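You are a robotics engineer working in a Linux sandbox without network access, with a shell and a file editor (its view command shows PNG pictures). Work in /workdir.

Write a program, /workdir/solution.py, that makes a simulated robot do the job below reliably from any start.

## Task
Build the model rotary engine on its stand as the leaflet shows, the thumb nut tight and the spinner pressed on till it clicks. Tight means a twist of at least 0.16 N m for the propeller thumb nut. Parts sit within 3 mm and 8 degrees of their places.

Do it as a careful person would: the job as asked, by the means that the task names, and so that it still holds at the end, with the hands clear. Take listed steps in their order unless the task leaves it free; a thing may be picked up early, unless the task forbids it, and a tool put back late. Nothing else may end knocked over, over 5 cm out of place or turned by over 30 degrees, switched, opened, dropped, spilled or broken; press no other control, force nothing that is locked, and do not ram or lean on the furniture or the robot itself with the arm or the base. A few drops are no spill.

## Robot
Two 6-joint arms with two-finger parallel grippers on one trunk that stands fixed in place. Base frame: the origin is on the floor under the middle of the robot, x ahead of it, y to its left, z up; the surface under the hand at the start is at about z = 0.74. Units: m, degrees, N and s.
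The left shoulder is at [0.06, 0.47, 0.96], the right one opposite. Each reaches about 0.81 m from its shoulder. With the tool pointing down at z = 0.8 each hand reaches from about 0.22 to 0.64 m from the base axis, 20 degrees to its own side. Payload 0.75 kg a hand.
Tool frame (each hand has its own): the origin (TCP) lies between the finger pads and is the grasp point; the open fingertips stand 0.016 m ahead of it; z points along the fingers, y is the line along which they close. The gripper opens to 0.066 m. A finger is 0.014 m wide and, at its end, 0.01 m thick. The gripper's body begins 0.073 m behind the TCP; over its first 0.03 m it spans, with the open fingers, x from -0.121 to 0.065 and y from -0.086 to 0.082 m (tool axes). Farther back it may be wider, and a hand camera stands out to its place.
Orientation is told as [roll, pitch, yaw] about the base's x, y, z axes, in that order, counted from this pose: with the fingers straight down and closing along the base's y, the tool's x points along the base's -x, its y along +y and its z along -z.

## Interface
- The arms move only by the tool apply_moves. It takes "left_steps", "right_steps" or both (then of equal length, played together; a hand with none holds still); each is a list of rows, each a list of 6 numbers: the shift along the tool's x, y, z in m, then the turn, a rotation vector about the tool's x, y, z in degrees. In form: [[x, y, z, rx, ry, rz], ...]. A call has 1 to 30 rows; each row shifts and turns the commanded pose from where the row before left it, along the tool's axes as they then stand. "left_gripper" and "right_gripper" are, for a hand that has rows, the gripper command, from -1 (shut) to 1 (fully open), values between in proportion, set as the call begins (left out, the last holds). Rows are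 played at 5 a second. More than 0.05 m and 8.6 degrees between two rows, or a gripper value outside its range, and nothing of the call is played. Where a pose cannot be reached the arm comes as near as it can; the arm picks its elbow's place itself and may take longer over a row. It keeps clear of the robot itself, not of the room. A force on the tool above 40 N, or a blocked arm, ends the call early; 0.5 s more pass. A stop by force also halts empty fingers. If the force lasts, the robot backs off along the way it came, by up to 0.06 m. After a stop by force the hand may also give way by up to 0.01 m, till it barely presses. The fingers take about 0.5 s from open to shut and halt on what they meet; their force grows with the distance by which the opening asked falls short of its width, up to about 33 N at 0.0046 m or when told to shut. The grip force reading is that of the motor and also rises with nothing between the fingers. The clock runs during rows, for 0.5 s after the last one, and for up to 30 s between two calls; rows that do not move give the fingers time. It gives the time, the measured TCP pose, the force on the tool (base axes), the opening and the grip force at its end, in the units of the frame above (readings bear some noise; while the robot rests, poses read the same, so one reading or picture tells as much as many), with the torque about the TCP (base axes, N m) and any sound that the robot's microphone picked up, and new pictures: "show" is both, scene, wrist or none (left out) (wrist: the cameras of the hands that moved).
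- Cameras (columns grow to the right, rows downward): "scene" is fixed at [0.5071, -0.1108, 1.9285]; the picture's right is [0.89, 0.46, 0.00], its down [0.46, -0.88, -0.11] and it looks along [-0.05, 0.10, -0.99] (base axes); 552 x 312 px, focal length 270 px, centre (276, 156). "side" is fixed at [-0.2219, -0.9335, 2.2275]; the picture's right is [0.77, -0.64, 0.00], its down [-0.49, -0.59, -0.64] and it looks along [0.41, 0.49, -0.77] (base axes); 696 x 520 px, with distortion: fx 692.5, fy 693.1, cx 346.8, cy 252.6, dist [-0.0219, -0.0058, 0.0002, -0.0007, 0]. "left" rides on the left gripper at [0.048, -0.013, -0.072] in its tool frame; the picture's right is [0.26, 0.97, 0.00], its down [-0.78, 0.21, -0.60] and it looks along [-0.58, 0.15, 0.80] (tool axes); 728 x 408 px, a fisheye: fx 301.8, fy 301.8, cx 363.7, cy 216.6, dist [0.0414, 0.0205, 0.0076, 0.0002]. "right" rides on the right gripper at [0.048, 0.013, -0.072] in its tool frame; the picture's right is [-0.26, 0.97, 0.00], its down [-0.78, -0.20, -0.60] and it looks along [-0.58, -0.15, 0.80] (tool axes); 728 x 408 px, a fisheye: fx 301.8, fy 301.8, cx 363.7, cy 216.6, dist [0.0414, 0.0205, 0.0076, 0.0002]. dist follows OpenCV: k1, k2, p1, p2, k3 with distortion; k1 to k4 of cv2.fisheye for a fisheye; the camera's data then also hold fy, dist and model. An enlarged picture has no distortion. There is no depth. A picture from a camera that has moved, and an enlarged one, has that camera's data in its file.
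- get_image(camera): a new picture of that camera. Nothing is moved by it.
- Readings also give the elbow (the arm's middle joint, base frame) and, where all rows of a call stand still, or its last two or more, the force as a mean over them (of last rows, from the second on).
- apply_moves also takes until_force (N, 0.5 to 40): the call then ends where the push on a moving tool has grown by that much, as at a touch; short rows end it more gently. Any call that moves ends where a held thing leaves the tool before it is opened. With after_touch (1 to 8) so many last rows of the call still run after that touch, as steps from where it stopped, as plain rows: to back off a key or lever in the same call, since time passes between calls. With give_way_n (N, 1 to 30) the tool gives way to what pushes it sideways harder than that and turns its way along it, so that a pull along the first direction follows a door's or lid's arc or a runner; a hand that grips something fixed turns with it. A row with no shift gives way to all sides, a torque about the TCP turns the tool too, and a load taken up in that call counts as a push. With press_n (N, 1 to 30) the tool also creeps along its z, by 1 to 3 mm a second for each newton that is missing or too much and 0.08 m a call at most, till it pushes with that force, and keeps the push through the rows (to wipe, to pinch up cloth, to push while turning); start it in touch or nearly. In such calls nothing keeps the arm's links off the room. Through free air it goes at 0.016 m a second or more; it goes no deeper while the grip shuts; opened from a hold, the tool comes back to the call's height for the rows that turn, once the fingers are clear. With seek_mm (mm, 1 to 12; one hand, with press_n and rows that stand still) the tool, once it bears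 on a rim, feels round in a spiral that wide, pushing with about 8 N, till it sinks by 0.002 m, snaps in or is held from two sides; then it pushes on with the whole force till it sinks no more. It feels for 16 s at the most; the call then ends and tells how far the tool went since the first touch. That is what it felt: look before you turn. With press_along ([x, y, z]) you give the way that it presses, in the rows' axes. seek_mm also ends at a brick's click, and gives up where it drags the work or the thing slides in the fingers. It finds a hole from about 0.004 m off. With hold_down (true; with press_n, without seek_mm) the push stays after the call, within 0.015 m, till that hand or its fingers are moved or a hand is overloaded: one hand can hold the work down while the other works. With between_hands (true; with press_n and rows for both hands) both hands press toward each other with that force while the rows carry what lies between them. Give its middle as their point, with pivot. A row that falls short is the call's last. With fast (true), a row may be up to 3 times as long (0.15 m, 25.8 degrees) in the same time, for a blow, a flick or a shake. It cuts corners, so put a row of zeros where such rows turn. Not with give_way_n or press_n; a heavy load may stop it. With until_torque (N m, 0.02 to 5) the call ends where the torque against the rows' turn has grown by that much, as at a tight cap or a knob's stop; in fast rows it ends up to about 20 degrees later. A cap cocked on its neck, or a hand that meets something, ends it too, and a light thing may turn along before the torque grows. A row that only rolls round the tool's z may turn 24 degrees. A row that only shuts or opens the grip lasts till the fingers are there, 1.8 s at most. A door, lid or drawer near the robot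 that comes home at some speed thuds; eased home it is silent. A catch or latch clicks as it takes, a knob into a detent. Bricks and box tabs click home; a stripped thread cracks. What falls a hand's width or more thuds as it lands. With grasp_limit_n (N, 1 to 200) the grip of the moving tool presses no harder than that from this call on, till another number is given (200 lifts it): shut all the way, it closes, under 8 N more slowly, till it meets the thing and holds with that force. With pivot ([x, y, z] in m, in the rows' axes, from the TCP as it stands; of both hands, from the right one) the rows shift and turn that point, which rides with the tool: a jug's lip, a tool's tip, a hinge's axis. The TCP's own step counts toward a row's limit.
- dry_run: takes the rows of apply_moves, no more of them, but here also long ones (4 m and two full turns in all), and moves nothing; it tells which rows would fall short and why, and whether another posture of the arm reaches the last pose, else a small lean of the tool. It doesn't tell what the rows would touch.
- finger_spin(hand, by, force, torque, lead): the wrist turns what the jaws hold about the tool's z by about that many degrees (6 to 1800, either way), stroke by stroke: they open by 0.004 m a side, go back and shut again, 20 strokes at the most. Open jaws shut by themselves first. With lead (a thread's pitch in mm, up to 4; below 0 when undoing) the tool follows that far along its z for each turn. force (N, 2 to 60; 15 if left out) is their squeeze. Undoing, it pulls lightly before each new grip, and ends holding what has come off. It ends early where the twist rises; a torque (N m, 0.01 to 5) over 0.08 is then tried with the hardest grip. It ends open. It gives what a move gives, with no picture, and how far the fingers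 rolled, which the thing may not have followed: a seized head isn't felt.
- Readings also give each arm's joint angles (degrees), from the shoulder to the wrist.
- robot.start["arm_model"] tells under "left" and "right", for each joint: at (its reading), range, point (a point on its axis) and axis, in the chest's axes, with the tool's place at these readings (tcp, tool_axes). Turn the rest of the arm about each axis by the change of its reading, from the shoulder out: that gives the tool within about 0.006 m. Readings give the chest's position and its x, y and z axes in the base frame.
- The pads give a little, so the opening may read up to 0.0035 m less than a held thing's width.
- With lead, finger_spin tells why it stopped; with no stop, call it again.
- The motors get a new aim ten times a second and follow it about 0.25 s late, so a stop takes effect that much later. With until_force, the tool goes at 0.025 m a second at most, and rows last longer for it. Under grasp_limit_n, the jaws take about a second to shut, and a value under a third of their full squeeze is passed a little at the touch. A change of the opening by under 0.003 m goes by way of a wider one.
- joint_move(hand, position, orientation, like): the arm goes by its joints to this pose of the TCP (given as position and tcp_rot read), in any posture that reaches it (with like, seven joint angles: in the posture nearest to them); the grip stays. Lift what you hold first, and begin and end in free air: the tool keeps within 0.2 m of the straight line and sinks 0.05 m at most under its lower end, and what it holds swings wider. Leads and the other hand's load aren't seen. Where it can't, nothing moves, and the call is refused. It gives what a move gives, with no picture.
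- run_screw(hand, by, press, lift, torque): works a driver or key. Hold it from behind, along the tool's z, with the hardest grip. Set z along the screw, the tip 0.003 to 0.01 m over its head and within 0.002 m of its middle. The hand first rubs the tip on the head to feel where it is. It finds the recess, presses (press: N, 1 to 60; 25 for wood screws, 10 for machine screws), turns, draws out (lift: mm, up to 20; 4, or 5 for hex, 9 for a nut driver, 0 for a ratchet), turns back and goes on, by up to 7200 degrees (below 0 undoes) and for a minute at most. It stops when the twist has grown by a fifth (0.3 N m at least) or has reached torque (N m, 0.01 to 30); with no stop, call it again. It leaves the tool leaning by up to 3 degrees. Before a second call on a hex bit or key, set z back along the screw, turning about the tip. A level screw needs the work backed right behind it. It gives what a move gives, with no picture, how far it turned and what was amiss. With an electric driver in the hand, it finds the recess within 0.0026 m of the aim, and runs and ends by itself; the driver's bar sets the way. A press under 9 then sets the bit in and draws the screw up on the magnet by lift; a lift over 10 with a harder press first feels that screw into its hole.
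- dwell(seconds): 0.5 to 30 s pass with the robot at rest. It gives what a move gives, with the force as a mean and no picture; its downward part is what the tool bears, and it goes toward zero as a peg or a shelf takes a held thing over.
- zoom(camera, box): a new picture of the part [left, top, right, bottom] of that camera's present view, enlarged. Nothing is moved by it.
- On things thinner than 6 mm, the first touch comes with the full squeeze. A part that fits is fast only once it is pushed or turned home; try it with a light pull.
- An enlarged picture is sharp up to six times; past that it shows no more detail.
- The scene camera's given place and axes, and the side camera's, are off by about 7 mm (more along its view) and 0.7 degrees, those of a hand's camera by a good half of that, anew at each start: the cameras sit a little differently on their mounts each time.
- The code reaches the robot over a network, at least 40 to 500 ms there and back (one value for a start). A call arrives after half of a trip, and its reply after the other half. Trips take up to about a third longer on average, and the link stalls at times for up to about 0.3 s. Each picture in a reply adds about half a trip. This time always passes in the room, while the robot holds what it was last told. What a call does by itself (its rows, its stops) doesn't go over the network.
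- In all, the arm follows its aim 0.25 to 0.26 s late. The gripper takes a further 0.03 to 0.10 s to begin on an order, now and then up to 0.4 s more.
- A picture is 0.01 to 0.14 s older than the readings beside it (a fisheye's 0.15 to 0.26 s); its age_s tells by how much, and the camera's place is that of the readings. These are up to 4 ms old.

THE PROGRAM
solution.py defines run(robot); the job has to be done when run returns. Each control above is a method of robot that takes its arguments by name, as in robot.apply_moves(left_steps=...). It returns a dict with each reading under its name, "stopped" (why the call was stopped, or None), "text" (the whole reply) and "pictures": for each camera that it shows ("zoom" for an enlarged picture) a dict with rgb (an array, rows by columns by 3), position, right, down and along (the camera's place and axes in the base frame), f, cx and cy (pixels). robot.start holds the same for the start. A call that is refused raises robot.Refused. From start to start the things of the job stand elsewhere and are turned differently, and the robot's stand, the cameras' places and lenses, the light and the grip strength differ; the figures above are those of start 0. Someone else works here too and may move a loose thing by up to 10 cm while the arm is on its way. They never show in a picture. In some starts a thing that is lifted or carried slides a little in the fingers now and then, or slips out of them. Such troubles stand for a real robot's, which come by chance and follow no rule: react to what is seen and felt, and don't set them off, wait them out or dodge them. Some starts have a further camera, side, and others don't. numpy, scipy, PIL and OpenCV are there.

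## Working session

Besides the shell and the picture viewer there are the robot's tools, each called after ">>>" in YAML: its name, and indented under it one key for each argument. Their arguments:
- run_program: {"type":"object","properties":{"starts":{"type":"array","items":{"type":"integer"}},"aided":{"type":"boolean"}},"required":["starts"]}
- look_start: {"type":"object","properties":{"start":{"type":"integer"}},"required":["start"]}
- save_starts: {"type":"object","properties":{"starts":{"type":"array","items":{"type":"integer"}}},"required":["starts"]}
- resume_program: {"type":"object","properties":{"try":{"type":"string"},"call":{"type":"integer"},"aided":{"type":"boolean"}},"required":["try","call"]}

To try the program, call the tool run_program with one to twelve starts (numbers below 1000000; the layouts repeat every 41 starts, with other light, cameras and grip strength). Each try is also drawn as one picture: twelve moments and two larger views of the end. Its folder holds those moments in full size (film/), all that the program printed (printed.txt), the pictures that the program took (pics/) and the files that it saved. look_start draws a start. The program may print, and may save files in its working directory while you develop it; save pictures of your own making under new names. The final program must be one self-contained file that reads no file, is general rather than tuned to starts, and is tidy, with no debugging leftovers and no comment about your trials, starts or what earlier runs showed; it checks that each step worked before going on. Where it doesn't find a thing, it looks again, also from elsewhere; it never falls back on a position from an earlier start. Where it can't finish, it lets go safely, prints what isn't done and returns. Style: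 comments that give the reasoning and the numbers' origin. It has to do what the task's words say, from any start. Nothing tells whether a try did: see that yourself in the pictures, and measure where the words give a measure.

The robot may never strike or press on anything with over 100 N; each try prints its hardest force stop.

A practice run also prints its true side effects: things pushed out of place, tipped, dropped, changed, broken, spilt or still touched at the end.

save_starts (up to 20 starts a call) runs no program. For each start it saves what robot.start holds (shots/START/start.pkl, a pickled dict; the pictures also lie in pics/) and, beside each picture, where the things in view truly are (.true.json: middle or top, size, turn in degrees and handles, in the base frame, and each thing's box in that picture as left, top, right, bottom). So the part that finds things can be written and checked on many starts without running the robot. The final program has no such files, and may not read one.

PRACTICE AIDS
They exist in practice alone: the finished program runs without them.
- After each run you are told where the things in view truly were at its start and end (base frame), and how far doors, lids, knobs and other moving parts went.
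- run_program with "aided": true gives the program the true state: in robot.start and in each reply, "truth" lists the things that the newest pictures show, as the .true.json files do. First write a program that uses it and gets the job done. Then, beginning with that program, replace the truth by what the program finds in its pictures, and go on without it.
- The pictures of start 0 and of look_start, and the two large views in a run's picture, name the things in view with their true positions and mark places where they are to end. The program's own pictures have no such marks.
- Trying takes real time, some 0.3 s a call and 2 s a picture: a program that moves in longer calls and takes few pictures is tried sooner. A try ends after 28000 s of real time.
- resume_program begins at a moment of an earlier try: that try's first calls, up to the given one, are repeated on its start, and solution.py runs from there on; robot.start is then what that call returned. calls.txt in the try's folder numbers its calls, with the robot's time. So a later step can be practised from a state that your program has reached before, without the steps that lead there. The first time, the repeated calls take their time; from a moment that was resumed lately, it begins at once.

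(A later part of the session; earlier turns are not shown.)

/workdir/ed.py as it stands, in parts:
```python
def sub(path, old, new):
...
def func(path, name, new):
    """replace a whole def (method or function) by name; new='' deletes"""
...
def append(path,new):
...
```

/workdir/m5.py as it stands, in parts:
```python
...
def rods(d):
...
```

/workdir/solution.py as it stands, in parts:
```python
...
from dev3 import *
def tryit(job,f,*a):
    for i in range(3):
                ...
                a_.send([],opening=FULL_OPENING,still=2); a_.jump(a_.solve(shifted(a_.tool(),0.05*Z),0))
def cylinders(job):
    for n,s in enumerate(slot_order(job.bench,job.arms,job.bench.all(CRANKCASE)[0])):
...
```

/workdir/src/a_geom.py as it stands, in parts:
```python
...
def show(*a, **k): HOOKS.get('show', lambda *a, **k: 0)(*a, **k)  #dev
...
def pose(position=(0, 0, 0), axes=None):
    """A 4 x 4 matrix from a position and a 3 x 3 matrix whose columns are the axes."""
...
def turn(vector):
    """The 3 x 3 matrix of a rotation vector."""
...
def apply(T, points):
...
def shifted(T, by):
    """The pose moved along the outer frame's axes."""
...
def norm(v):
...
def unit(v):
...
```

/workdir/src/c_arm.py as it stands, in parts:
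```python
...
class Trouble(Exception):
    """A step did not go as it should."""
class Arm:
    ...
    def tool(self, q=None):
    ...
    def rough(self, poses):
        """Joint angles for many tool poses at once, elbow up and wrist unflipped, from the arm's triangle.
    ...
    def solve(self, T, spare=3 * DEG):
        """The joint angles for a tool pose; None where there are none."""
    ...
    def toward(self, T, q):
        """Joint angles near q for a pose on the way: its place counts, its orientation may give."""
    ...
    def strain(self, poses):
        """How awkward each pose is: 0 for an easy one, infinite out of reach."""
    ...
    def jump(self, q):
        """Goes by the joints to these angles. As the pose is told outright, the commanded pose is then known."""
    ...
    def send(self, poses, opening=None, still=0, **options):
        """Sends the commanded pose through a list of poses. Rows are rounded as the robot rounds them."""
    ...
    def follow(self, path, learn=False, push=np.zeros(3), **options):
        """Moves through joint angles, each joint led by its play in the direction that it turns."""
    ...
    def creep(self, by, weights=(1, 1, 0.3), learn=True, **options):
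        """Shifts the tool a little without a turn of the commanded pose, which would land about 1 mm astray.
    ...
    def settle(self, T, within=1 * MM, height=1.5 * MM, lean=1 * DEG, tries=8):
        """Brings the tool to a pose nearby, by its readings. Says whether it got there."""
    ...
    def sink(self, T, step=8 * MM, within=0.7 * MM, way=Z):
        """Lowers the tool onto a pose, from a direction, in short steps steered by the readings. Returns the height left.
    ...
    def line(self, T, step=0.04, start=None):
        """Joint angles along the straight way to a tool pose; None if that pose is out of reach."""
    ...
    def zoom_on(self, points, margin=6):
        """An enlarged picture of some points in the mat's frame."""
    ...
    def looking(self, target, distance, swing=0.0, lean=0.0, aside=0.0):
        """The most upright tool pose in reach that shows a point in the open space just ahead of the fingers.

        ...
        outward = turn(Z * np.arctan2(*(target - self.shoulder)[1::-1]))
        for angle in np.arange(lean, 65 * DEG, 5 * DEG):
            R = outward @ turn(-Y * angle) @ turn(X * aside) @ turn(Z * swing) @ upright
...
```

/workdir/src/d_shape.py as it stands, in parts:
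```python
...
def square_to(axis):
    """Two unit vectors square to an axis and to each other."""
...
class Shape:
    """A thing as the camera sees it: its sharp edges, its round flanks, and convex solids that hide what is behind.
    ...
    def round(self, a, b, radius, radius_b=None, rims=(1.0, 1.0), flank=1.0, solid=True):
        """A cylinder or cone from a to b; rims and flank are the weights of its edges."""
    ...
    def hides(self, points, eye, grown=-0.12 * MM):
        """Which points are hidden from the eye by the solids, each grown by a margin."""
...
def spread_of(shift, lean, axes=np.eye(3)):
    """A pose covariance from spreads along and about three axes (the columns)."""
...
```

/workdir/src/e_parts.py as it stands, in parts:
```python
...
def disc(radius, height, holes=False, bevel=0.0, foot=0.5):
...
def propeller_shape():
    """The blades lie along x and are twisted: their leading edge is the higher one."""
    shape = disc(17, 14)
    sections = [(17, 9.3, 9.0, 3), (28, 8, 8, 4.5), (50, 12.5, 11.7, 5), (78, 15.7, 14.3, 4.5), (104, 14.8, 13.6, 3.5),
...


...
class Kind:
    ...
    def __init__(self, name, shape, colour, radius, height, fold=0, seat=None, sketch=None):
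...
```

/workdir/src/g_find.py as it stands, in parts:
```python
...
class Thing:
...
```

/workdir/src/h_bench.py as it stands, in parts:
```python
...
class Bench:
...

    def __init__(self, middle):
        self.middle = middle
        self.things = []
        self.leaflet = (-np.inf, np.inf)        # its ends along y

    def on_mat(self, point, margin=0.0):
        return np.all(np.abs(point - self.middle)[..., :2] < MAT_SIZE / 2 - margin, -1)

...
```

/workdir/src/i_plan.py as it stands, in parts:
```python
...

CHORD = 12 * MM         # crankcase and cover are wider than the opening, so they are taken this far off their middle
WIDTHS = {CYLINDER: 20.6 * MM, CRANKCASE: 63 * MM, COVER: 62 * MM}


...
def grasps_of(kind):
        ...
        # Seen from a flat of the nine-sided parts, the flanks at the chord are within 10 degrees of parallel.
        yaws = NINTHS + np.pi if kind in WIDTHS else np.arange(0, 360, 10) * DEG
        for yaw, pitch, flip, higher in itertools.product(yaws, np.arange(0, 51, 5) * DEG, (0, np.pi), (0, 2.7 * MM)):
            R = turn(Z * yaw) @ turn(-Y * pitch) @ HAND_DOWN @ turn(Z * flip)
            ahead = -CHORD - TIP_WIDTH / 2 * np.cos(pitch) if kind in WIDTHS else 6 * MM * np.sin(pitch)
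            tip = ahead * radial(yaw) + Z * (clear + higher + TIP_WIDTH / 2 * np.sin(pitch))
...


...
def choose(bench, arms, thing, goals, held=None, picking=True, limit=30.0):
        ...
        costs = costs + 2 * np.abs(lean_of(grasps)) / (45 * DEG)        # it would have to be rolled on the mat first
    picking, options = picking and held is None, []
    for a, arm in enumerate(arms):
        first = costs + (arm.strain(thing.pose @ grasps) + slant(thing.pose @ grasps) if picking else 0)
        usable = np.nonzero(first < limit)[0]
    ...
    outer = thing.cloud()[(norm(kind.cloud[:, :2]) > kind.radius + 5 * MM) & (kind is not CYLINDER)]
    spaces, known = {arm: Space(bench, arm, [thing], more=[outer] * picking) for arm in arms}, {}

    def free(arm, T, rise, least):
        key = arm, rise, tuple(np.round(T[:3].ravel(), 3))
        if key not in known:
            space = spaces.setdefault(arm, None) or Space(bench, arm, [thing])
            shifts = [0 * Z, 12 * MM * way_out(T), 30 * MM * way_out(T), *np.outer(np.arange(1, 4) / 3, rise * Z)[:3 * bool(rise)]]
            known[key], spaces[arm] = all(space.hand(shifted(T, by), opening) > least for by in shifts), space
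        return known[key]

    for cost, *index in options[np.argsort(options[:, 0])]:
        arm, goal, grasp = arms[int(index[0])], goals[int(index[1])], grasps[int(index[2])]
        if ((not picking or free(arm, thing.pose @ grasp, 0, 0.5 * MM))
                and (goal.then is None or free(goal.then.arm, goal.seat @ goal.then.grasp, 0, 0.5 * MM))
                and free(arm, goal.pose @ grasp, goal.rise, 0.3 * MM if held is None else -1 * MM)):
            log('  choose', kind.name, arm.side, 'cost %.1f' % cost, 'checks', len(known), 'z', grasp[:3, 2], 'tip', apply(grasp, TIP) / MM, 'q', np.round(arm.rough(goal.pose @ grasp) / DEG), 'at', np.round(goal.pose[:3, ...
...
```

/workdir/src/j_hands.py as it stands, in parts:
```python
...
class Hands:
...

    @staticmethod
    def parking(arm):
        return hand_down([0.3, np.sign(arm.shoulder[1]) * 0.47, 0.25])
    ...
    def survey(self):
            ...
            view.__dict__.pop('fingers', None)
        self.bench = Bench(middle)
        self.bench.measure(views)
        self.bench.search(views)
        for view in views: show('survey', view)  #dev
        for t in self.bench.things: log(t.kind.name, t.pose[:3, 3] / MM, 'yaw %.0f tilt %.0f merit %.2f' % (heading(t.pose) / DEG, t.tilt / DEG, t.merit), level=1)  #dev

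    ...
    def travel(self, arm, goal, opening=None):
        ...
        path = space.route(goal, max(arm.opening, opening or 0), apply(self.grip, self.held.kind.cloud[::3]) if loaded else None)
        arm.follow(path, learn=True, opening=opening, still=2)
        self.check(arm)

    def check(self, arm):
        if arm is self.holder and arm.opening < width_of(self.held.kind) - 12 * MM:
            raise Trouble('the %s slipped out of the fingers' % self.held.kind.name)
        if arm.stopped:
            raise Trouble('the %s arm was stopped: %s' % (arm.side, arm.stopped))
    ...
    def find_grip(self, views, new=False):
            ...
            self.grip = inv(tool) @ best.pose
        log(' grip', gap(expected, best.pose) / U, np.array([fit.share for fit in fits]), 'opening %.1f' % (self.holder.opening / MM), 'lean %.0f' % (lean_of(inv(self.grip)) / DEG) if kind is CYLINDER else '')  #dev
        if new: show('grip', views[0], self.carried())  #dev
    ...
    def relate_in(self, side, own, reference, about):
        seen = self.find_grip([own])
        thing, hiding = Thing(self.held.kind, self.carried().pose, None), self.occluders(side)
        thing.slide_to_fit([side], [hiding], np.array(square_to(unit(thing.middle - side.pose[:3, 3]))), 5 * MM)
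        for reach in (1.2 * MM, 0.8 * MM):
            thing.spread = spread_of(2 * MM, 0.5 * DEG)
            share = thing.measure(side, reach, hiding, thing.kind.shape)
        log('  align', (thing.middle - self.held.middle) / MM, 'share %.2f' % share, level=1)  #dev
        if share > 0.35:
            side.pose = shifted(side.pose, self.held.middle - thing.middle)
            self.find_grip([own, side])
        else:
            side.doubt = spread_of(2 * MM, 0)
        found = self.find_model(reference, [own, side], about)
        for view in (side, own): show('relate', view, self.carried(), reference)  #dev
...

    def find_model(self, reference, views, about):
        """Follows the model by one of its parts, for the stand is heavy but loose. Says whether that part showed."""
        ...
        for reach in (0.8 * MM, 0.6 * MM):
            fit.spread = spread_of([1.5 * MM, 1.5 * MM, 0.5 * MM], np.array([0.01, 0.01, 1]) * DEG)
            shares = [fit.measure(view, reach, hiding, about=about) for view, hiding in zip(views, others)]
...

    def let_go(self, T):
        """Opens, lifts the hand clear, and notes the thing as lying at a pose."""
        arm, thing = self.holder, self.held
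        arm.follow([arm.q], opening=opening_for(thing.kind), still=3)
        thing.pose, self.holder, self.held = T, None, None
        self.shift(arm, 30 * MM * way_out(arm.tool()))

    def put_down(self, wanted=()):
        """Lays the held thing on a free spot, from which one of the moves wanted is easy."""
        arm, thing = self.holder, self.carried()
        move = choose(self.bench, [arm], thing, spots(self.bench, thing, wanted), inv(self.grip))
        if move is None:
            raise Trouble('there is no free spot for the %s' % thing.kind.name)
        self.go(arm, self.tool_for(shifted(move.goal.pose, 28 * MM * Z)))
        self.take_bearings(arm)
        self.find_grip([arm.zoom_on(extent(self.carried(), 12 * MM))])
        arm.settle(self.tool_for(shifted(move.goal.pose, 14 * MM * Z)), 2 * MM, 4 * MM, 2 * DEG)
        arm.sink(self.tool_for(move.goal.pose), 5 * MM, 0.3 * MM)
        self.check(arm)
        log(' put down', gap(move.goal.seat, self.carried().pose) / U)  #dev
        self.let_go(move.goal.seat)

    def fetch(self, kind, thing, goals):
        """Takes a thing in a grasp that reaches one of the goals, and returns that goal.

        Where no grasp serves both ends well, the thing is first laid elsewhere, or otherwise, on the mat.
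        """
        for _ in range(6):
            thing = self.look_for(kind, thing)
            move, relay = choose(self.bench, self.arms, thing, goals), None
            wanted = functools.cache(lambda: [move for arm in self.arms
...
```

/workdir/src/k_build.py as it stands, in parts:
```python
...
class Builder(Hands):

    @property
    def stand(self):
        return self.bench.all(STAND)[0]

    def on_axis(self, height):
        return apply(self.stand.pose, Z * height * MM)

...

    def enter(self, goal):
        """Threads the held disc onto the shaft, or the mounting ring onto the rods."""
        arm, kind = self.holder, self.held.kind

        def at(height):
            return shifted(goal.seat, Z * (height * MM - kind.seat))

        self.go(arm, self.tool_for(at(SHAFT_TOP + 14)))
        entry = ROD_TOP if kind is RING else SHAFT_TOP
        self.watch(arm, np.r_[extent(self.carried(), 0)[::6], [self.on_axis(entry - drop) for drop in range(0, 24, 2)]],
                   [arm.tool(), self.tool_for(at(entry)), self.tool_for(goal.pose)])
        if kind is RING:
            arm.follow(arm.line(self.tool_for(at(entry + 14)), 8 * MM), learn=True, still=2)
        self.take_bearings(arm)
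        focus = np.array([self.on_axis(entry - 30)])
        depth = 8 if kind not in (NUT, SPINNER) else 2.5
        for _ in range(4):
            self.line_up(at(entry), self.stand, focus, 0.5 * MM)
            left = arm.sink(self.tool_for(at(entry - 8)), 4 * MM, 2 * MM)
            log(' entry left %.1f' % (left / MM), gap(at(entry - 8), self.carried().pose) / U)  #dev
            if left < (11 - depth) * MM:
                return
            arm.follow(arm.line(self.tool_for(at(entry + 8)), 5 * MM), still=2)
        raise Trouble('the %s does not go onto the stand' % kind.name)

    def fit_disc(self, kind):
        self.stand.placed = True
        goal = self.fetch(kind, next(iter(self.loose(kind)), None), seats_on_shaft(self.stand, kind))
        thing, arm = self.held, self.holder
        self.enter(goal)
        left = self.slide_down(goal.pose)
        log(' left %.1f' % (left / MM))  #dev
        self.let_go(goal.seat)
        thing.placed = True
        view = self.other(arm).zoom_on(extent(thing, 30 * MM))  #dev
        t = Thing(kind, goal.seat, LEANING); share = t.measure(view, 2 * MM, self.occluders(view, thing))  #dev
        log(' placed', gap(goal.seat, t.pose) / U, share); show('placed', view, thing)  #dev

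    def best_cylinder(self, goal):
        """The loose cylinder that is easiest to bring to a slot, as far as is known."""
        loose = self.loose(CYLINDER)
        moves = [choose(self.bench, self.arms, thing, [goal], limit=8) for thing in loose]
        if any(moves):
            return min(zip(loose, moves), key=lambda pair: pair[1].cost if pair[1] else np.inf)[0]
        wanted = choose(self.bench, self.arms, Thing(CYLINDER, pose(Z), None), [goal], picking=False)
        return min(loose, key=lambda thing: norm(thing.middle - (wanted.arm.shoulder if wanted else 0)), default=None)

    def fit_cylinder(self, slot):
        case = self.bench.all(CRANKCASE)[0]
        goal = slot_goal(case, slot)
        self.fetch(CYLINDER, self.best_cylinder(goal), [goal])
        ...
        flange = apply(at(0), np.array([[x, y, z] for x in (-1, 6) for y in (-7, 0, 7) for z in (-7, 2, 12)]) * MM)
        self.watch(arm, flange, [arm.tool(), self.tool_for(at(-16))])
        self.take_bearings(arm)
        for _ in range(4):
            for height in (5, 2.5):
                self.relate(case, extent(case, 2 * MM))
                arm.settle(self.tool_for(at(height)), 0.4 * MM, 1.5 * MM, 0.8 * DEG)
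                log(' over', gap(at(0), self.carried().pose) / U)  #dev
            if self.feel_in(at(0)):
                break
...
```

```bash
cd /workdir && python3 - <<'EOF'
from ed import *
sub('e_parts','shape = disc(17, 14)','shape = disc(17, 14, bevel=0.5)')
sub('j_hands','fit.spread = spread_of([1.5 * MM, 1.5 * MM, 0.5 * MM], np.array([0.01, 0.01, 1]) * DEG)','fit.spread = spread_of(0.4 * MM, np.array([0.01, 0.01, 1]) * DEG)')
sub('c_arm','np.arange(lean, 65 * DEG, 5 * DEG)','np.arange(lean, 75 * DEG, 5 * DEG)')
sub('i_plan','''CHORD = 12 * MM         # crankcase and cover are wider than the opening, so they are taken this far off their middle
WIDTHS = {CYLINDER: 20.6 * MM, CRANKCASE: 63 * MM, COVER: 62 * MM}
''','''# Crankcase and cover are no narrower than the opening, so they are taken this far off their middle.
CHORDS = {CRANKCASE: 9 * MM, COVER: 5 * MM}
WIDTHS = {CYLINDER: 20.6 * MM, CRANKCASE: 64 * MM, COVER: 64 * MM}


def backing(kind, T, grasp):
    """At a chord the fingers have no room to spare, so they come down farther out, by this shift, and slide in."""
    return T[:3, :3] @ unit(apply(grasp, TIP) * [1, 1, 0]) * (17 * MM - CHORDS[kind]) if kind in CHORDS else 0 * Z
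''')
sub('i_plan','if kind in WIDTHS else np.arange(0, 360, 10) * DEG','if kind in CHORDS else np.arange(0, 360, 10) * DEG')
sub('i_plan','ahead = -CHORD - TIP_WIDTH / 2 * np.cos(pitch) if kind in WIDTHS else','ahead = -CHORDS[kind] - TIP_WIDTH / 2 * np.cos(pitch) if kind in CHORDS else')
sub('i_plan','''    def free(arm, T, rise, least):
        key = arm, rise, tuple(np.round(T[:3].ravel(), 3))
        if key not in known:
            space = spaces.setdefault(arm, None) or Space(bench, arm, [thing])
            shifts = [0 * Z, 12 * MM * way_out(T), 30 * MM * way_out(T), *np.outer(np.arange(1, 4) / 3, rise * Z)[:3 * bool(rise)]]
            known[key], spaces[arm] = all(space.hand(shifted(T, by), opening) > least for by in shifts), space
        return known[key]
''','''    def free(arm, place, grasp, rise, least):
        T = place @ grasp
        key = arm, rise, tuple(np.round(T[:3].ravel(), 3))
        if key not in known:
            shifts = [0 * Z, *(backing(kind, place, grasp) + np.outer([0, 12, 30], MM * way_out(T)))[kind not in CHORDS:],
                      *np.outer(np.arange(1, 4) / 3, rise * Z)[:3 * bool(rise)]]
            known[key] = all(spaces[arm].hand(shifted(T, by), opening) > least for by in shifts)
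        return known[key]
''')
sub('i_plan',"for arm in arms}, {}","for arm in bench.arms}, {}")
sub('i_plan','free(arm, thing.pose @ grasp, 0, 0.5 * MM)','free(arm, thing.pose, grasp, 0, 0.5 * MM)')
sub('i_plan','free(goal.then.arm, goal.seat @ goal.then.grasp, 0, 0.5 * MM)','free(goal.then.arm, goal.seat, goal.then.grasp, 0, 0.5 * MM)')
sub('i_plan','free(arm, goal.pose @ grasp, goal.rise,','free(arm, goal.pose, grasp, goal.rise,')
sub('i_plan','''    picking, options = picking and held is None, []
''','''    picking, options = picking and held is None, []
    costs = costs + bench.whim * np.random.default_rng(len(bench.mishaps)).random(len(costs))
''')
sub('h_bench','''    def __init__(self, middle):
        self.middle = middle
        self.things = []
''','''    def __init__(self, middle, arms=()):
        self.middle, self.arms = middle, arms
        self.things = []
        self.mishaps = []       # what has gone wrong in the present step
''')
sub('h_bench','''    def on_mat(self''','''    @property
    def whim(self):
        """After a mishap the costs of the grasps are shuffled by this much, so that another one gets its turn."""
        return 1.5 * len(self.mishaps)

    def on_mat(self''')
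sub('j_hands','self.bench = Bench(middle)','self.bench = Bench(middle, self.arms)')
func('j_hands','watch','''
    def watch(self, worker, points, poses, load=None):
        """Sets the other hand's camera where it sees some points past the working hand, at the first of its poses.

        It keeps clear of that hand in all of them. Each camera tells least along its own line of sight,
        so the two best look square to each other. load is the held thing's shape, if that may hide the points.
        """
        arm, middle = self.other(worker), points.mean(0)
        screen = Shape().add(fingers_shape(worker.opening), poses[0]).add(BODIES[worker.side], poses[0])
        if load:
            screen.add(load, poses[0] @ self.grip)
        for part in self.bench.things:
            if part.placed and part.kind is not STAND:
                screen.add(part.kind.sketch, part.pose)
        own = unit(((poses[0] @ worker.seat)[:3, 3] - middle)[:2])
        space = Space(self.bench, arm, [self.held], more=[apply(T, HAND_CLOUDS[worker.side]) for T in [worker.tool(), *poses]])
        spines = np.concatenate([spine(worker, worker.rough(T)) for T in poses])
        options = [arm.looking(middle, distance, 0, lean * DEG, aside * DEG) for distance in (0.22, 0.28, 0.36, 0.46)
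                   for lean in (35, 50, 60, 70) for aside in (-40, -20, 0, 20, 40)]
        options = [T for T in options if T is not None]
        sight = unit(apply(inv(arm.tool()), middle) - arm.seat[:3, 3])
        options += [arm.tool()] * int(sight @ unit([0, 0, 0.085] - arm.seat[:3, 3]) > np.cos(12 * DEG))

        def cost(T):
            eye = (T @ arm.seat)[:3, 3]
            return (5 * screen.hides(points, eye, 0.0).mean() + 3 * (unit((eye - middle)[:2]) @ own) ** 2 + 5 * norm(eye - middle)
                    + 2 * unit(eye - middle)[2] ** 2 + 0.2 * min(arm.strain(T), 5) + 0.5 * (norm(gap(arm.tool(), T)) > 0.01))

        for T in sorted(options, key=cost):
            if space.hand(T, FULL_OPENING) > 25 * MM and norm(spine(arm, arm.rough(T))[:, None] - spines).min() > 0.16:
                eye = (T @ arm.seat)[:3, 3]; log('  watch', unit(eye - middle), '%.2f' % norm(eye - middle), 'own', own, 'hidden %.2f' % screen.hides(points, eye, 0.0).mean(), level=1)  #dev
                if norm(gap(arm.tool(), T)) > 0.01:
                    self.travel(arm, arm.solve(T, 0), FULL_OPENING)
                return
''')
sub('j_hands','''        arm.follow(path, learn=True, opening=opening, still=2)
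        self.check(arm)
''','''        arm.follow(path, learn=True, opening=opening, still=2)
        self.check(arm)
        if np.abs(arm.q - goal).max() > 3 * DEG:        # a joint's limit on the way has reset the commanded pose
            log('  astray', (arm.q - goal) / DEG)  #dev
            arm.jump(goal)
            self.check(arm)
''')
func('j_hands','pick','''
    def grasp(self, arm, thing, grasp):
        kind, way, back = thing.kind, way_out(thing.pose @ grasp), backing(thing.kind, thing.pose, grasp)
        self.go(arm, shifted(thing.pose @ grasp, back + 35 * MM * way), opening_for(kind))
        self.take_bearings(arm)
        # A last look, with the camera of the hand that grasps: the errors of that arm then cancel.
        view, before = arm.zoom_on(extent(thing, 8 * MM)), thing.pose
        thing.spread = spread_of([1.5 * MM, 1.5 * MM, 0.5 * MM], np.array([0.5, 0.5, 1]) * DEG)
        share = thing.measure(view, 3 * MM)
        log(' before', gap(before, thing.pose) / U, 'share %.2f' % share, level=1)  #dev
        show('before', view, thing)  #dev
        if share < 0.25:
            raise Trouble('the %s has been moved' % kind.name)
        T = thing.pose @ grasp
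        arm.settle(shifted(T, back + (kind.height + 12 * MM) * way), 0.8 * MM, 6 * MM)
        left = arm.sink(shifted(T, back), way=way)
        self.check(arm)
        if left > 3 * MM:
            raise Trouble('the fingers do not get down beside the %s' % kind.name)
        if kind in CHORDS:
            for share in (0.6, 1):
                arm.creep(gap(arm.tool(), T)[:3] * [share, share, 0], learn=False)
        log(' at grasp', gap(T, arm.tool()) / U, level=1)  #dev
        arm.send([], opening=0, still=4)
        log(' shut', '%.1f' % (arm.opening / MM), arm.squeeze, gap(T, arm.tool()) / U, level=1)  #dev
        self.holder, self.held, self.grip = arm, thing, inv(arm.tool()) @ thing.pose
        self.check(arm)

    def pick(self, arm, thing, grasp):
        self.grasp(arm, thing, grasp)
        self.shift(arm, 35 * MM * Z, still=2)
        # The fingers have centred the thing between them.
        self.grip = shifted(self.grip, -Y * apply(self.grip, thing.kind.middle)[1])
        self.find_grip([arm.zoom_on(extent(self.carried(), 12 * MM))], True)
''')
sub('j_hands',"""'lean %.0f' % (lean_of(inv(self.grip)) / DEG) if kind is CYLINDER else '')""","""'lean %.0f' % (lean_of(inv(self.grip)) / DEG) if kind is CYLINDER else '', apply(inv(self.grip), TIP) / MM, level=1 - new)""")
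func('j_hands','let_go','''
    def let_go(self, T):
        """Opens, takes the hand clear, and notes the thing as lying at a pose."""
        arm, thing = self.holder, self.held
        back = backing(thing.kind, self.carried().pose, inv(self.grip))
        arm.follow([arm.q], opening=opening_for(thing.kind), still=3)
        thing.pose, self.holder, self.held = T, None, None
        if thing.kind in CHORDS:
            self.shift(arm, back + 1 * MM * Z, still=1)
        self.shift(arm, 30 * MM * way_out(arm.tool()))

    def recover(self):
        """After a mishap: lifts the hands clear, and lays what is still held on the mat."""
        for arm in self.arms:
            arm.send([])
            if arm is self.holder and self.slipped():
                self.carried().pose[2, 3] = 0
                self.holder = self.held = None
            lowest = (self.carried().cloud() if arm is self.holder else apply(arm.tool(), TIP[None]))[:, 2].min()
            near = norm((arm.tool()[:2, 3] - self.stand.pose[:2, 3])) < 0.1
            rise = (SHAFT_TOP + 12 if near else 50) * MM - lowest
            if rise > 0:
                way = Z if arm is self.holder else way_out(arm.tool())
                for _ in range(int(rise / (20 * MM)) + 1):
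                    arm.follow([arm.toward(shifted(arm.tool(), 20 * MM * way), arm.q)])
            arm.jump(arm.aim.clip(arm.low, arm.high))
        if self.holder:
            self.find_grip([self.holder.zoom_on(extent(self.carried(), 15 * MM))], True)
            self.put_down()
''')
sub('j_hands','''    def check(self, arm):
        if arm is self.holder and arm.opening < width_of(self.held.kind) - 12 * MM:
''','''    def slipped(self):
        return self.holder.opening < width_of(self.held.kind) - 12 * MM

    def check(self, arm):
        if arm is self.holder and self.slipped():
''')
sub('j_hands','''    @staticmethod
    def parking''','''    @property
    def stand(self):
        return self.bench.all(STAND)[0]

    @staticmethod
    def parking''')
sub('j_hands','''        self.bench.search(views)
''','''        self.bench.search(views)
        self.stand.placed = True
''')
sub('j_hands','''        seen = self.find_grip([own])
        thing, hiding = Thing(self.held.kind, self.carried().pose, None), self.occluders(side)
        thing.slide_to_fit([side], [hiding], np.array(square_to(unit(thing.middle - side.pose[:3, 3]))), 5 * MM)
        for reach in (1.2 * MM, 0.8 * MM):
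            thing.spread = spread_of(2 * MM, 0.5 * DEG)
            share = thing.measure(side, reach, hiding, thing.kind.shape)
        log('  align', (thing.middle - self.held.middle) / MM, 'share %.2f' % share, level=1)  #dev
        if share > 0.35:
            side.pose = shifted(side.pose, self.held.middle - thing.middle)
            self.find_grip([own, side])
        else:
            side.doubt = spread_of(2 * MM, 0)
''','''        seen = self.find_grip([own])
        if self.align(side, self.carried(), self.held.middle):
            self.find_grip([own, side])
''')
sub('j_hands','''    def find_model(self''','''    def align(self, view, thing, about, more=()):
        """Shifts a view till a thing in it lies at its known pose, and says whether that worked."""
        fit, hiding = Thing(thing.kind, thing.pose, None), self.occluders(view, thing) + list(more)
        fit.slide_to_fit([view], [hiding], np.array(square_to(unit(about - view.pose[:3, 3]))), 5 * MM)
        for reach in (1.2 * MM, 0.8 * MM):
            fit.spread = spread_of(2 * MM, (0.01 if thing.placed else 0.5) * DEG)
            share = fit.measure(view, reach, hiding, thing.kind.shape, about)
        log('  align', view.side, (fit.middle - thing.middle) / MM, 'share %.2f' % share, level=1)  #dev
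        if share > 0.35:
            view.pose = shifted(view.pose, thing.middle - fit.middle)
        view.doubt = spread_of(2 * MM * (share <= 0.35), 0)
        return share > 0.35

    def find_model(self''')
s=open('src/k_build.py').read()
i=s.index('    @property\n    def stand'); j=s.index('    def on_axis'); open('src/k_build.py','w').write(s[:i]+s[j:])
func('k_build','line_up','''
    def line_up(self, at, reference, focus, within):
        """Holds the thing just above its way in, measuring and correcting till the pictures agree.

        at gives the thing's pose at a height above that, by the model's place as last seen.
        """
        arm, before = self.holder, None
        for _ in range(4):
            seen = self.relate(reference, focus)
            T = self.tool_for(at(4))
            arm.settle(T, within, 2 * MM, 0.8 * DEG)
            self.check(arm)
            log(' over', gap(at(0), self.carried().pose) / U, seen, level=1)  #dev
            if seen and before is not None and norm(gap(before, T) / np.r_[[1 * MM] * 3, [1.5 * DEG] * 3]) < 1:
                return
            before = T
''')
func('k_build','enter','''
    def enter(self, goal):
        """Threads the held disc onto the shaft, or the mounting ring onto the rods. Returns the goal's pose."""
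        arm, kind, on_stand = self.holder, self.held.kind, inv(self.stand.pose) @ goal.pose
        entry = ROD_TOP if kind is RING else SHAFT_TOP

        def at(height):
            return self.stand.pose @ pose(Z * (entry + height) * MM, on_stand[:3, :3])

        self.go(arm, self.tool_for(at(SHAFT_TOP + 14 - entry)))
        focus = np.array([self.on_axis(entry - drop) for drop in range(0, 32, 2)])
        self.watch(arm, focus, [self.tool_for(at(4)), self.tool_for(goal.pose)], kind.sketch)
        self.threading = True
        if kind is RING:
            arm.follow(arm.line(self.tool_for(at(14)), 8 * MM), learn=True, still=2)
        self.take_bearings(arm)
        depth = 8 if kind not in (NUT, SPINNER) else 2.5
        for _ in range(4):
            self.line_up(at, self.stand, focus, 0.5 * MM)
            left = arm.sink(self.tool_for(at(-8)), 4 * MM, 2 * MM)
            self.check(arm)
            log(' entry left %.1f' % (left / MM), gap(at(-8), self.carried().pose) / U)  #dev
            if left < (11 - depth) * MM:
                return self.stand.pose @ on_stand
            arm.follow(arm.line(self.tool_for(at(8)), 5 * MM), still=2)
        raise Trouble('the %s does not go onto the stand' % kind.name)

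    def find_placed(self, thing, seat, rise, at_once):
        """Looks for a thing at its seat or up to a rise above it. Returns its height above the seat, or None.

        at_once begins with the cameras where they are.
        """
        reference = self.bench.all(CRANKCASE if thing.kind is CYLINDER else STAND)[0]
        about = reference.middle if thing.kind is CYLINDER else self.on_axis(SHAFT_TOP - 10)
        fit = Thing(thing.kind, shifted(seat, Z * rise / 2), None)
        points = np.r_[extent(Thing(thing.kind, seat, None), 8 * MM), extent(fit, 8 * MM), [about + Z * 15 * MM]]
        for near in (True, False)[not at_once:]:
            views = [arm.zoom_on(points) for arm in self.arms] if near else []
            for aside in () if near else (-25 * DEG, 25 * DEG):
                arm = self.nearest(about)
                if self.face(arm, points.mean(0), 0.25, 45 * DEG, aside):
                    self.take_bearings(arm)
                    views.append(arm.zoom_on(points))
            for view in views:
                self.align(view, reference, about, [(thing.kind.sketch, seat)])
            others = [self.occluders(view, thing) for view in views]
            fit.pose = shifted(seat, Z * rise / 2)
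            fit.slide_to_fit(views, others, Z[None], rise / 2 + 3 * MM)
            for reach in (2 * MM, 1 * MM):
                fit.spread = spread_of(0.7 * MM, np.array([1.5, 1.5, 2]) * DEG)
                shares = [fit.measure(view, reach, hiding) for view, hiding in zip(views, others)]
            log(' placed', gap(seat, fit.pose) / U, np.array(shares))  #dev
            for view in views: show('placed', view, fit)  #dev
            if max(shares, default=0) > 0.45:
                thing.pose = fit.pose
                return fit.pose[2, 3] - seat[2, 3]
        return None
''')
func('k_build','fit_disc','''
    def fit_disc(self, kind):
        goal = self.fetch(kind, next(iter(self.loose(kind)), None), seats_on_shaft(self.stand, kind))
        thing, T = self.held, self.enter(goal)
        left = self.slide_down(T)
        log(' left %.1f' % (left / MM))  #dev
        seat = shifted(T, Z * (kind.seat - T[2, 3]))
        self.let_go(seat)
        height = self.find_placed(thing, seat, left + T[2, 3] - kind.seat + 2 * MM, True)
        thing.placed = True

    def attempt(self, step, *arguments):
        """Does a step, and after a mishap begins it anew."""
        self.bench.mishaps = []
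        while True:
            try:
                if self.bench.mishaps:
                    self.recover()
                return step(*arguments)
            except (Trouble, self.robot.Refused) as trouble:
                log('TROUBLE', trouble)  #dev
                self.bench.mishaps.append(trouble)
                if len(self.bench.mishaps) > 3:
                    raise
''')
sub('k_build','''self.watch(arm, flange, [arm.tool(), self.tool_for(at(-16))])''','''self.watch(arm, flange, [self.tool_for(at(4)), self.tool_for(at(-16))])''')
sub('k_build','''            for height in (5, 2.5):
                self.relate(case, extent(case, 2 * MM))
                arm.settle(self.tool_for(at(height)), 0.4 * MM, 1.5 * MM, 0.8 * DEG)
                log(' over', gap(at(0), self.carried().pose) / U)  #dev
''','''            self.line_up(lambda height: at(height - 1), case, extent(case, 2 * MM), 0.4 * MM)
''')
sub('k_build',"""        thing.placed = True
        show('placed', self.other(arm).zoom_on(extent(thing, 10 * MM)), thing)  #dev
""","""        height = self.find_placed(thing, at(-16), 18 * MM, True)
        thing.placed = True
""")
s=open('solution.py').read()
i=s.index('def tryit'); j=s.index('def cylinders'); s=s[:i]+'def tryit(job,f,*a): job.attempt(f,*a)\n'+s[j:]
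open('solution.py','w').write(s)
EOF
python3 -c "import solution"
```

```text
(no output)
```

>>> run_program:
  starts: [45,47,86,48]
  aided: true

```text
start 45: the program ran to its end; ended at 1795 s after 1257 calls; force stops 0; side effects: rotary pot6 is still touched; picture: runs/026_start45/film.png
truly, at the start (base frame, m): mounting ring middle [0.439, 0.454, 0.755], turned 132.0 degrees; intake pipe ring middle [0.653, 0.446, 0.757], turned 103.0 degrees; crankcase middle [0.585, -0.049, 0.759], turned -90.0 degrees; finned cylinder middle [0.382, 0.383, 0.763], turned -175.0 degrees; finned cylinder middle [0.326, 0.264, 0.763], turned -177.0 degrees; finned cylinder middle [0.373, 0.11, 0.763], turned 93.0 degrees; finned cylinder middle [0.44, 0.582, 0.754], turned 1.0 degrees; finned cylinder middle [0.46, 0.242, 0.763], turned -69.0 degrees; finned cylinder middle [0.308, 0.376, 0.763], turned -144.0 degrees; finned cylinder middle [0.333, 0.527, 0.763], turned -99.0 degrees; finned cylinder middle [0.454, 0.341, 0.763], turned 18.0 degrees; finned cylinder middle [0.511, 0.572, 0.76], turned 95.0 degrees; crankcase cover middle [0.485, -0.054, 0.754], turned -90.0 degrees; push rod ring middle [0.582, -0.292, 0.756], turned -122.0 degrees; propeller boss middle [0.333, -0.171, 0.754], turned 87.0 degrees; wooden propeller middle [0.394, -0.091, 0.756], turned -89.0 degrees
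truly, at the end (base frame, m): mounting ring middle [0.505, 0.124, 0.781], turned -78.0 degrees; intake pipe ring middle [0.506, 0.126, 0.795], turned 30.0 degrees; crankcase middle [0.505, 0.126, 0.813], turned -89.0 degrees; finned cylinder middle [0.472, 0.084, 0.817], turned -129.0 degrees; finned cylinder middle [0.556, 0.116, 0.819], turned -9.0 degrees; finned cylinder middle [0.506, 0.073, 0.818], turned -89.0 degrees; finned cylinder middle [0.484, 0.176, 0.824], turned 110.0 degrees; finned cylinder middle [0.539, 0.085, 0.818], turned -49.0 degrees; finned cylinder middle [0.549, 0.152, 0.82], turned 32.0 degrees; finned cylinder middle [0.521, 0.174, 0.823], turned 72.0 degrees; finned cylinder middle [0.459, 0.149, 0.818], turned 151.0 degrees; finned cylinder middle [0.454, 0.114, 0.817], turned -169.0 degrees; crankcase cover middle [0.485, -0.054, 0.754], turned -90.0 degrees; push rod ring middle [0.582, -0.292, 0.756], turned -122.0 degrees; propeller boss middle [0.333, -0.171, 0.754], turned 87.0 degrees; wooden propeller middle [0.394, -0.091, 0.756], turned -89.0 degrees

start 47: the program ran to its end; ended at 1733 s after 1022 calls; force stops 0; side effects: none; picture: runs/026_start47/film.png
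truly, at the start (base frame, m): mounting ring middle [0.59, 0.25, 0.755], turned -90.0 degrees; intake pipe ring middle [0.558, 0.398, 0.757], turned -90.0 degrees; crankcase middle [0.585, -0.099, 0.759], turned -90.0 degrees; finned cylinder middle [0.433, 0.347, 0.763], turned 78.0 degrees; finned cylinder middle [0.429, 0.279, 0.763], turned -87.0 degrees; finned cylinder middle [0.343, 0.43, 0.763], turned -168.0 degrees; finned cylinder middle [0.359, 0.532, 0.758], turned -114.0 degrees; finned cylinder middle [0.307, 0.349, 0.763], turned -66.0 degrees; finned cylinder middle [0.613, 0.153, 0.763], turned -133.0 degrees; finned cylinder middle [0.513, 0.522, 0.759], turned -110.0 degrees; finned cylinder middle [0.473, 0.19, 0.763], turned -66.0 degrees; finned cylinder middle [0.49, 0.278, 0.763], turned -126.0 degrees; crankcase cover middle [0.453, -0.153, 0.754], turned 3.0 degrees; push rod ring middle [0.587, -0.28, 0.756], turned 86.0 degrees; propeller boss middle [0.347, -0.35, 0.754], turned 107.0 degrees; wooden propeller middle [0.309, 0.067, 0.756], turned -94.0 degrees
truly, at the end (base frame, m): mounting ring middle [0.504, 0.075, 0.781], turned -72.0 degrees; intake pipe ring middle [0.503, 0.076, 0.795], turned 151.0 degrees; crankcase middle [0.504, 0.076, 0.813], turned -90.0 degrees; finned cylinder middle [0.433, 0.347, 0.763], turned 78.0 degrees; finned cylinder middle [0.429, 0.279, 0.763], turned -87.0 degrees; finned cylinder middle [0.556, 0.067, 0.818], turned -10.0 degrees; finned cylinder middle [0.359, 0.532, 0.758], turned -114.0 degrees; finned cylinder middle [0.32, 0.349, 0.763], turned 120.0 degrees; finned cylinder middle [0.617, 0.201, 0.762], turned 60.0 degrees; finned cylinder middle [0.513, 0.522, 0.759], turned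 -110.0 degrees; finned cylinder middle [0.573, 0.272, 0.762], turned 59.0 degrees; finned cylinder middle [0.49, 0.278, 0.763], turned -126.0 degrees; crankcase cover middle [0.453, -0.153, 0.754], turned 2.0 degrees; push rod ring middle [0.587, -0.28, 0.756], turned 86.0 degrees; propeller boss middle [0.347, -0.35, 0.754], turned 107.0 degrees; wooden propeller middle [0.309, 0.067, 0.756], turned -94.0 degrees
nder
    self.fetch(CYLINDER, self.best_cylinder(goal), [goal])
    ~~~~~~~~~~^^^^^^^^^^^^^^^^^^^^^^^^^^^^^^^^^^^^^^^^^^^^
  File "/workdir/src/j_hands.py", line 426, in fetch
    raise Trouble('no hand can take the %s as it lies' % kind.name)
c_arm.Trouble: no hand can take the cylinder as it lies

start 86: the program ran to its end; ended at 598 s after 394 calls; force stops 0; side effects: none; picture: runs/026_start86/film.png
truly, at the start (base frame, m): mounting ring middle [0.439, 0.454, 0.755], turned 132.0 degrees; intake pipe ring middle [0.653, 0.446, 0.757], turned 103.0 degrees; crankcase middle [0.585, -0.049, 0.759], turned -90.0 degrees; finned cylinder middle [0.382, 0.383, 0.763], turned -175.0 degrees; finned cylinder middle [0.326, 0.264, 0.763], turned -177.0 degrees; finned cylinder middle [0.373, 0.11, 0.763], turned 93.0 degrees; finned cylinder middle [0.44, 0.582, 0.754], turned 1.0 degrees; finned cylinder middle [0.46, 0.242, 0.763], turned -69.0 degrees; finned cylinder middle [0.308, 0.376, 0.763], turned -144.0 degrees; finned cylinder middle [0.333, 0.527, 0.763], turned -99.0 degrees; finned cylinder middle [0.454, 0.341, 0.763], turned 18.0 degrees; finned cylinder middle [0.511, 0.572, 0.76], turned 95.0 degrees; crankcase cover middle [0.485, -0.054, 0.754], turned -90.0 degrees; push rod ring middle [0.582, -0.292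, 0.756], turned -122.0 degrees; propeller boss middle [0.333, -0.171, 0.754], turned 87.0 degrees; wooden propeller middle [0.394, -0.091, 0.756], turned -89.0 degrees
truly, at the end (base frame, m): mounting ring middle [0.505, 0.126, 0.781], turned -86.0 degrees; intake pipe ring middle [0.506, 0.126, 0.795], turned 30.0 degrees; crankcase middle [0.505, 0.126, 0.813], turned -91.0 degrees; finned cylinder middle [0.382, 0.383, 0.763], turned -175.0 degrees; finned cylinder middle [0.326, 0.264, 0.763], turned -177.0 degrees; finned cylinder middle [0.373, 0.11, 0.763], turned 93.0 degrees; finned cylinder middle [0.44, 0.582, 0.754], turned 1.0 degrees; finned cylinder middle [0.459, 0.242, 0.763], turned -69.0 degrees; finned cylinder middle [0.308, 0.376, 0.763], turned -144.0 degrees; finned cylinder middle [0.333, 0.527, 0.763], turned -99.0 degrees; finned cylinder middle [0.454, 0.341, 0.763], turned 18.0 degrees; finned cylinder middle [0.511, 0.572, 0.76], turned 95.0 degrees; crankcase cover middle [0.505, 0.126, 0.828], turned -90.0 degrees; push rod ring middle [0.582, -0.292, 0.756], turned -122.0 degrees; propeller boss middle [0.333, -0.171, 0.754], turned 87.0 degrees; wooden propeller middle [0.394, -0.091, 0.756], turned -89.0 degrees
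ne 107, in fit_disc
    goal = self.fetch(kind, next(iter(self.loose(kind)), None), seats_on_shaft(self.stand, kind))
  File "/workdir/src/j_hands.py", line 426, in fetch
    raise Trouble('no hand can take the %s as it lies' % kind.name)
c_arm.Trouble: no hand can take the push rod ring as it lies

start 48: the program ran to its end; ended at 2710 s after 1797 calls; force stops 1, the hardest at 40 N; side effects: none; picture: runs/026_start48/film.png
truly, at the start (base frame, m): mounting ring middle [0.62, 0.222, 0.755], turned -90.0 degrees; intake pipe ring middle [0.589, 0.405, 0.757], turned 35.0 degrees; crankcase middle [0.585, -0.149, 0.759], turned -90.0 degrees; finned cylinder middle [0.434, 0.478, 0.754], turned 7.0 degrees; finned cylinder middle [0.341, 0.437, 0.763], turned -103.0 degrees; finned cylinder middle [0.35, 0.255, 0.763], turned 34.0 degrees; finned cylinder middle [0.38, 0.414, 0.763], turned -90.0 degrees; finned cylinder middle [0.522, 0.168, 0.763], turned 154.0 degrees; finned cylinder middle [0.351, 0.156, 0.763], turned -56.0 degrees; finned cylinder middle [0.298, 0.403, 0.763], turned 97.0 degrees; finned cylinder middle [0.51, 0.257, 0.763], turned 8.0 degrees; finned cylinder middle [0.381, 0.024, 0.763], turned 79.0 degrees; crankcase cover middle [0.444, -0.138, 0.754], turned -81.0 degrees; push rod ring middle [0.636, -0.326, 0.756], turned 170.0 degrees; propeller boss middle [0.42, -0.25, 0.754], turned -90.0 degrees; wooden propeller middle [0.31, -0.046, 0.756], turned 88.0 degrees
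truly, at the end (base frame, m): mounting ring middle [0.507, 0.026, 0.781], turned -83.0 degrees; intake pipe ring middle [0.483, -0.021, 0.782], turned -88.0 degrees; crankcase middle [0.475, -0.091, 0.767], turned -83.0 degrees; finned cylinder middle [0.434, 0.478, 0.754], turned 7.0 degrees; finned cylinder middle [0.341, 0.437, 0.763], turned -103.0 degrees; finned cylinder middle [0.35, 0.255, 0.763], turned 34.0 degrees; finned cylinder middle [0.38, 0.414, 0.763], turned -90.0 degrees; finned cylinder middle [0.522, 0.168, 0.763], turned 154.0 degrees; finned cylinder middle [0.351, 0.156, 0.763], turned -56.0 degrees; finned cylinder middle [0.298, 0.403, 0.763], turned 97.0 degrees; finned cylinder middle [0.51, 0.257, 0.763], turned 8.0 degrees; finned cylinder middle [0.381, 0.024, 0.763], turned 79.0 degrees; crankcase cover middle [0.485, -0.032, 0.792], turned 15.0 degrees; push rod ring middle [0.448, -0.124, 0.774], turned 175.0 degrees; propeller boss middle [0.456, -0.103, 0.792], turned 172.0 degrees; wooden propeller middle [0.453, -0.089, 0.794], turned -172.0 degrees
```

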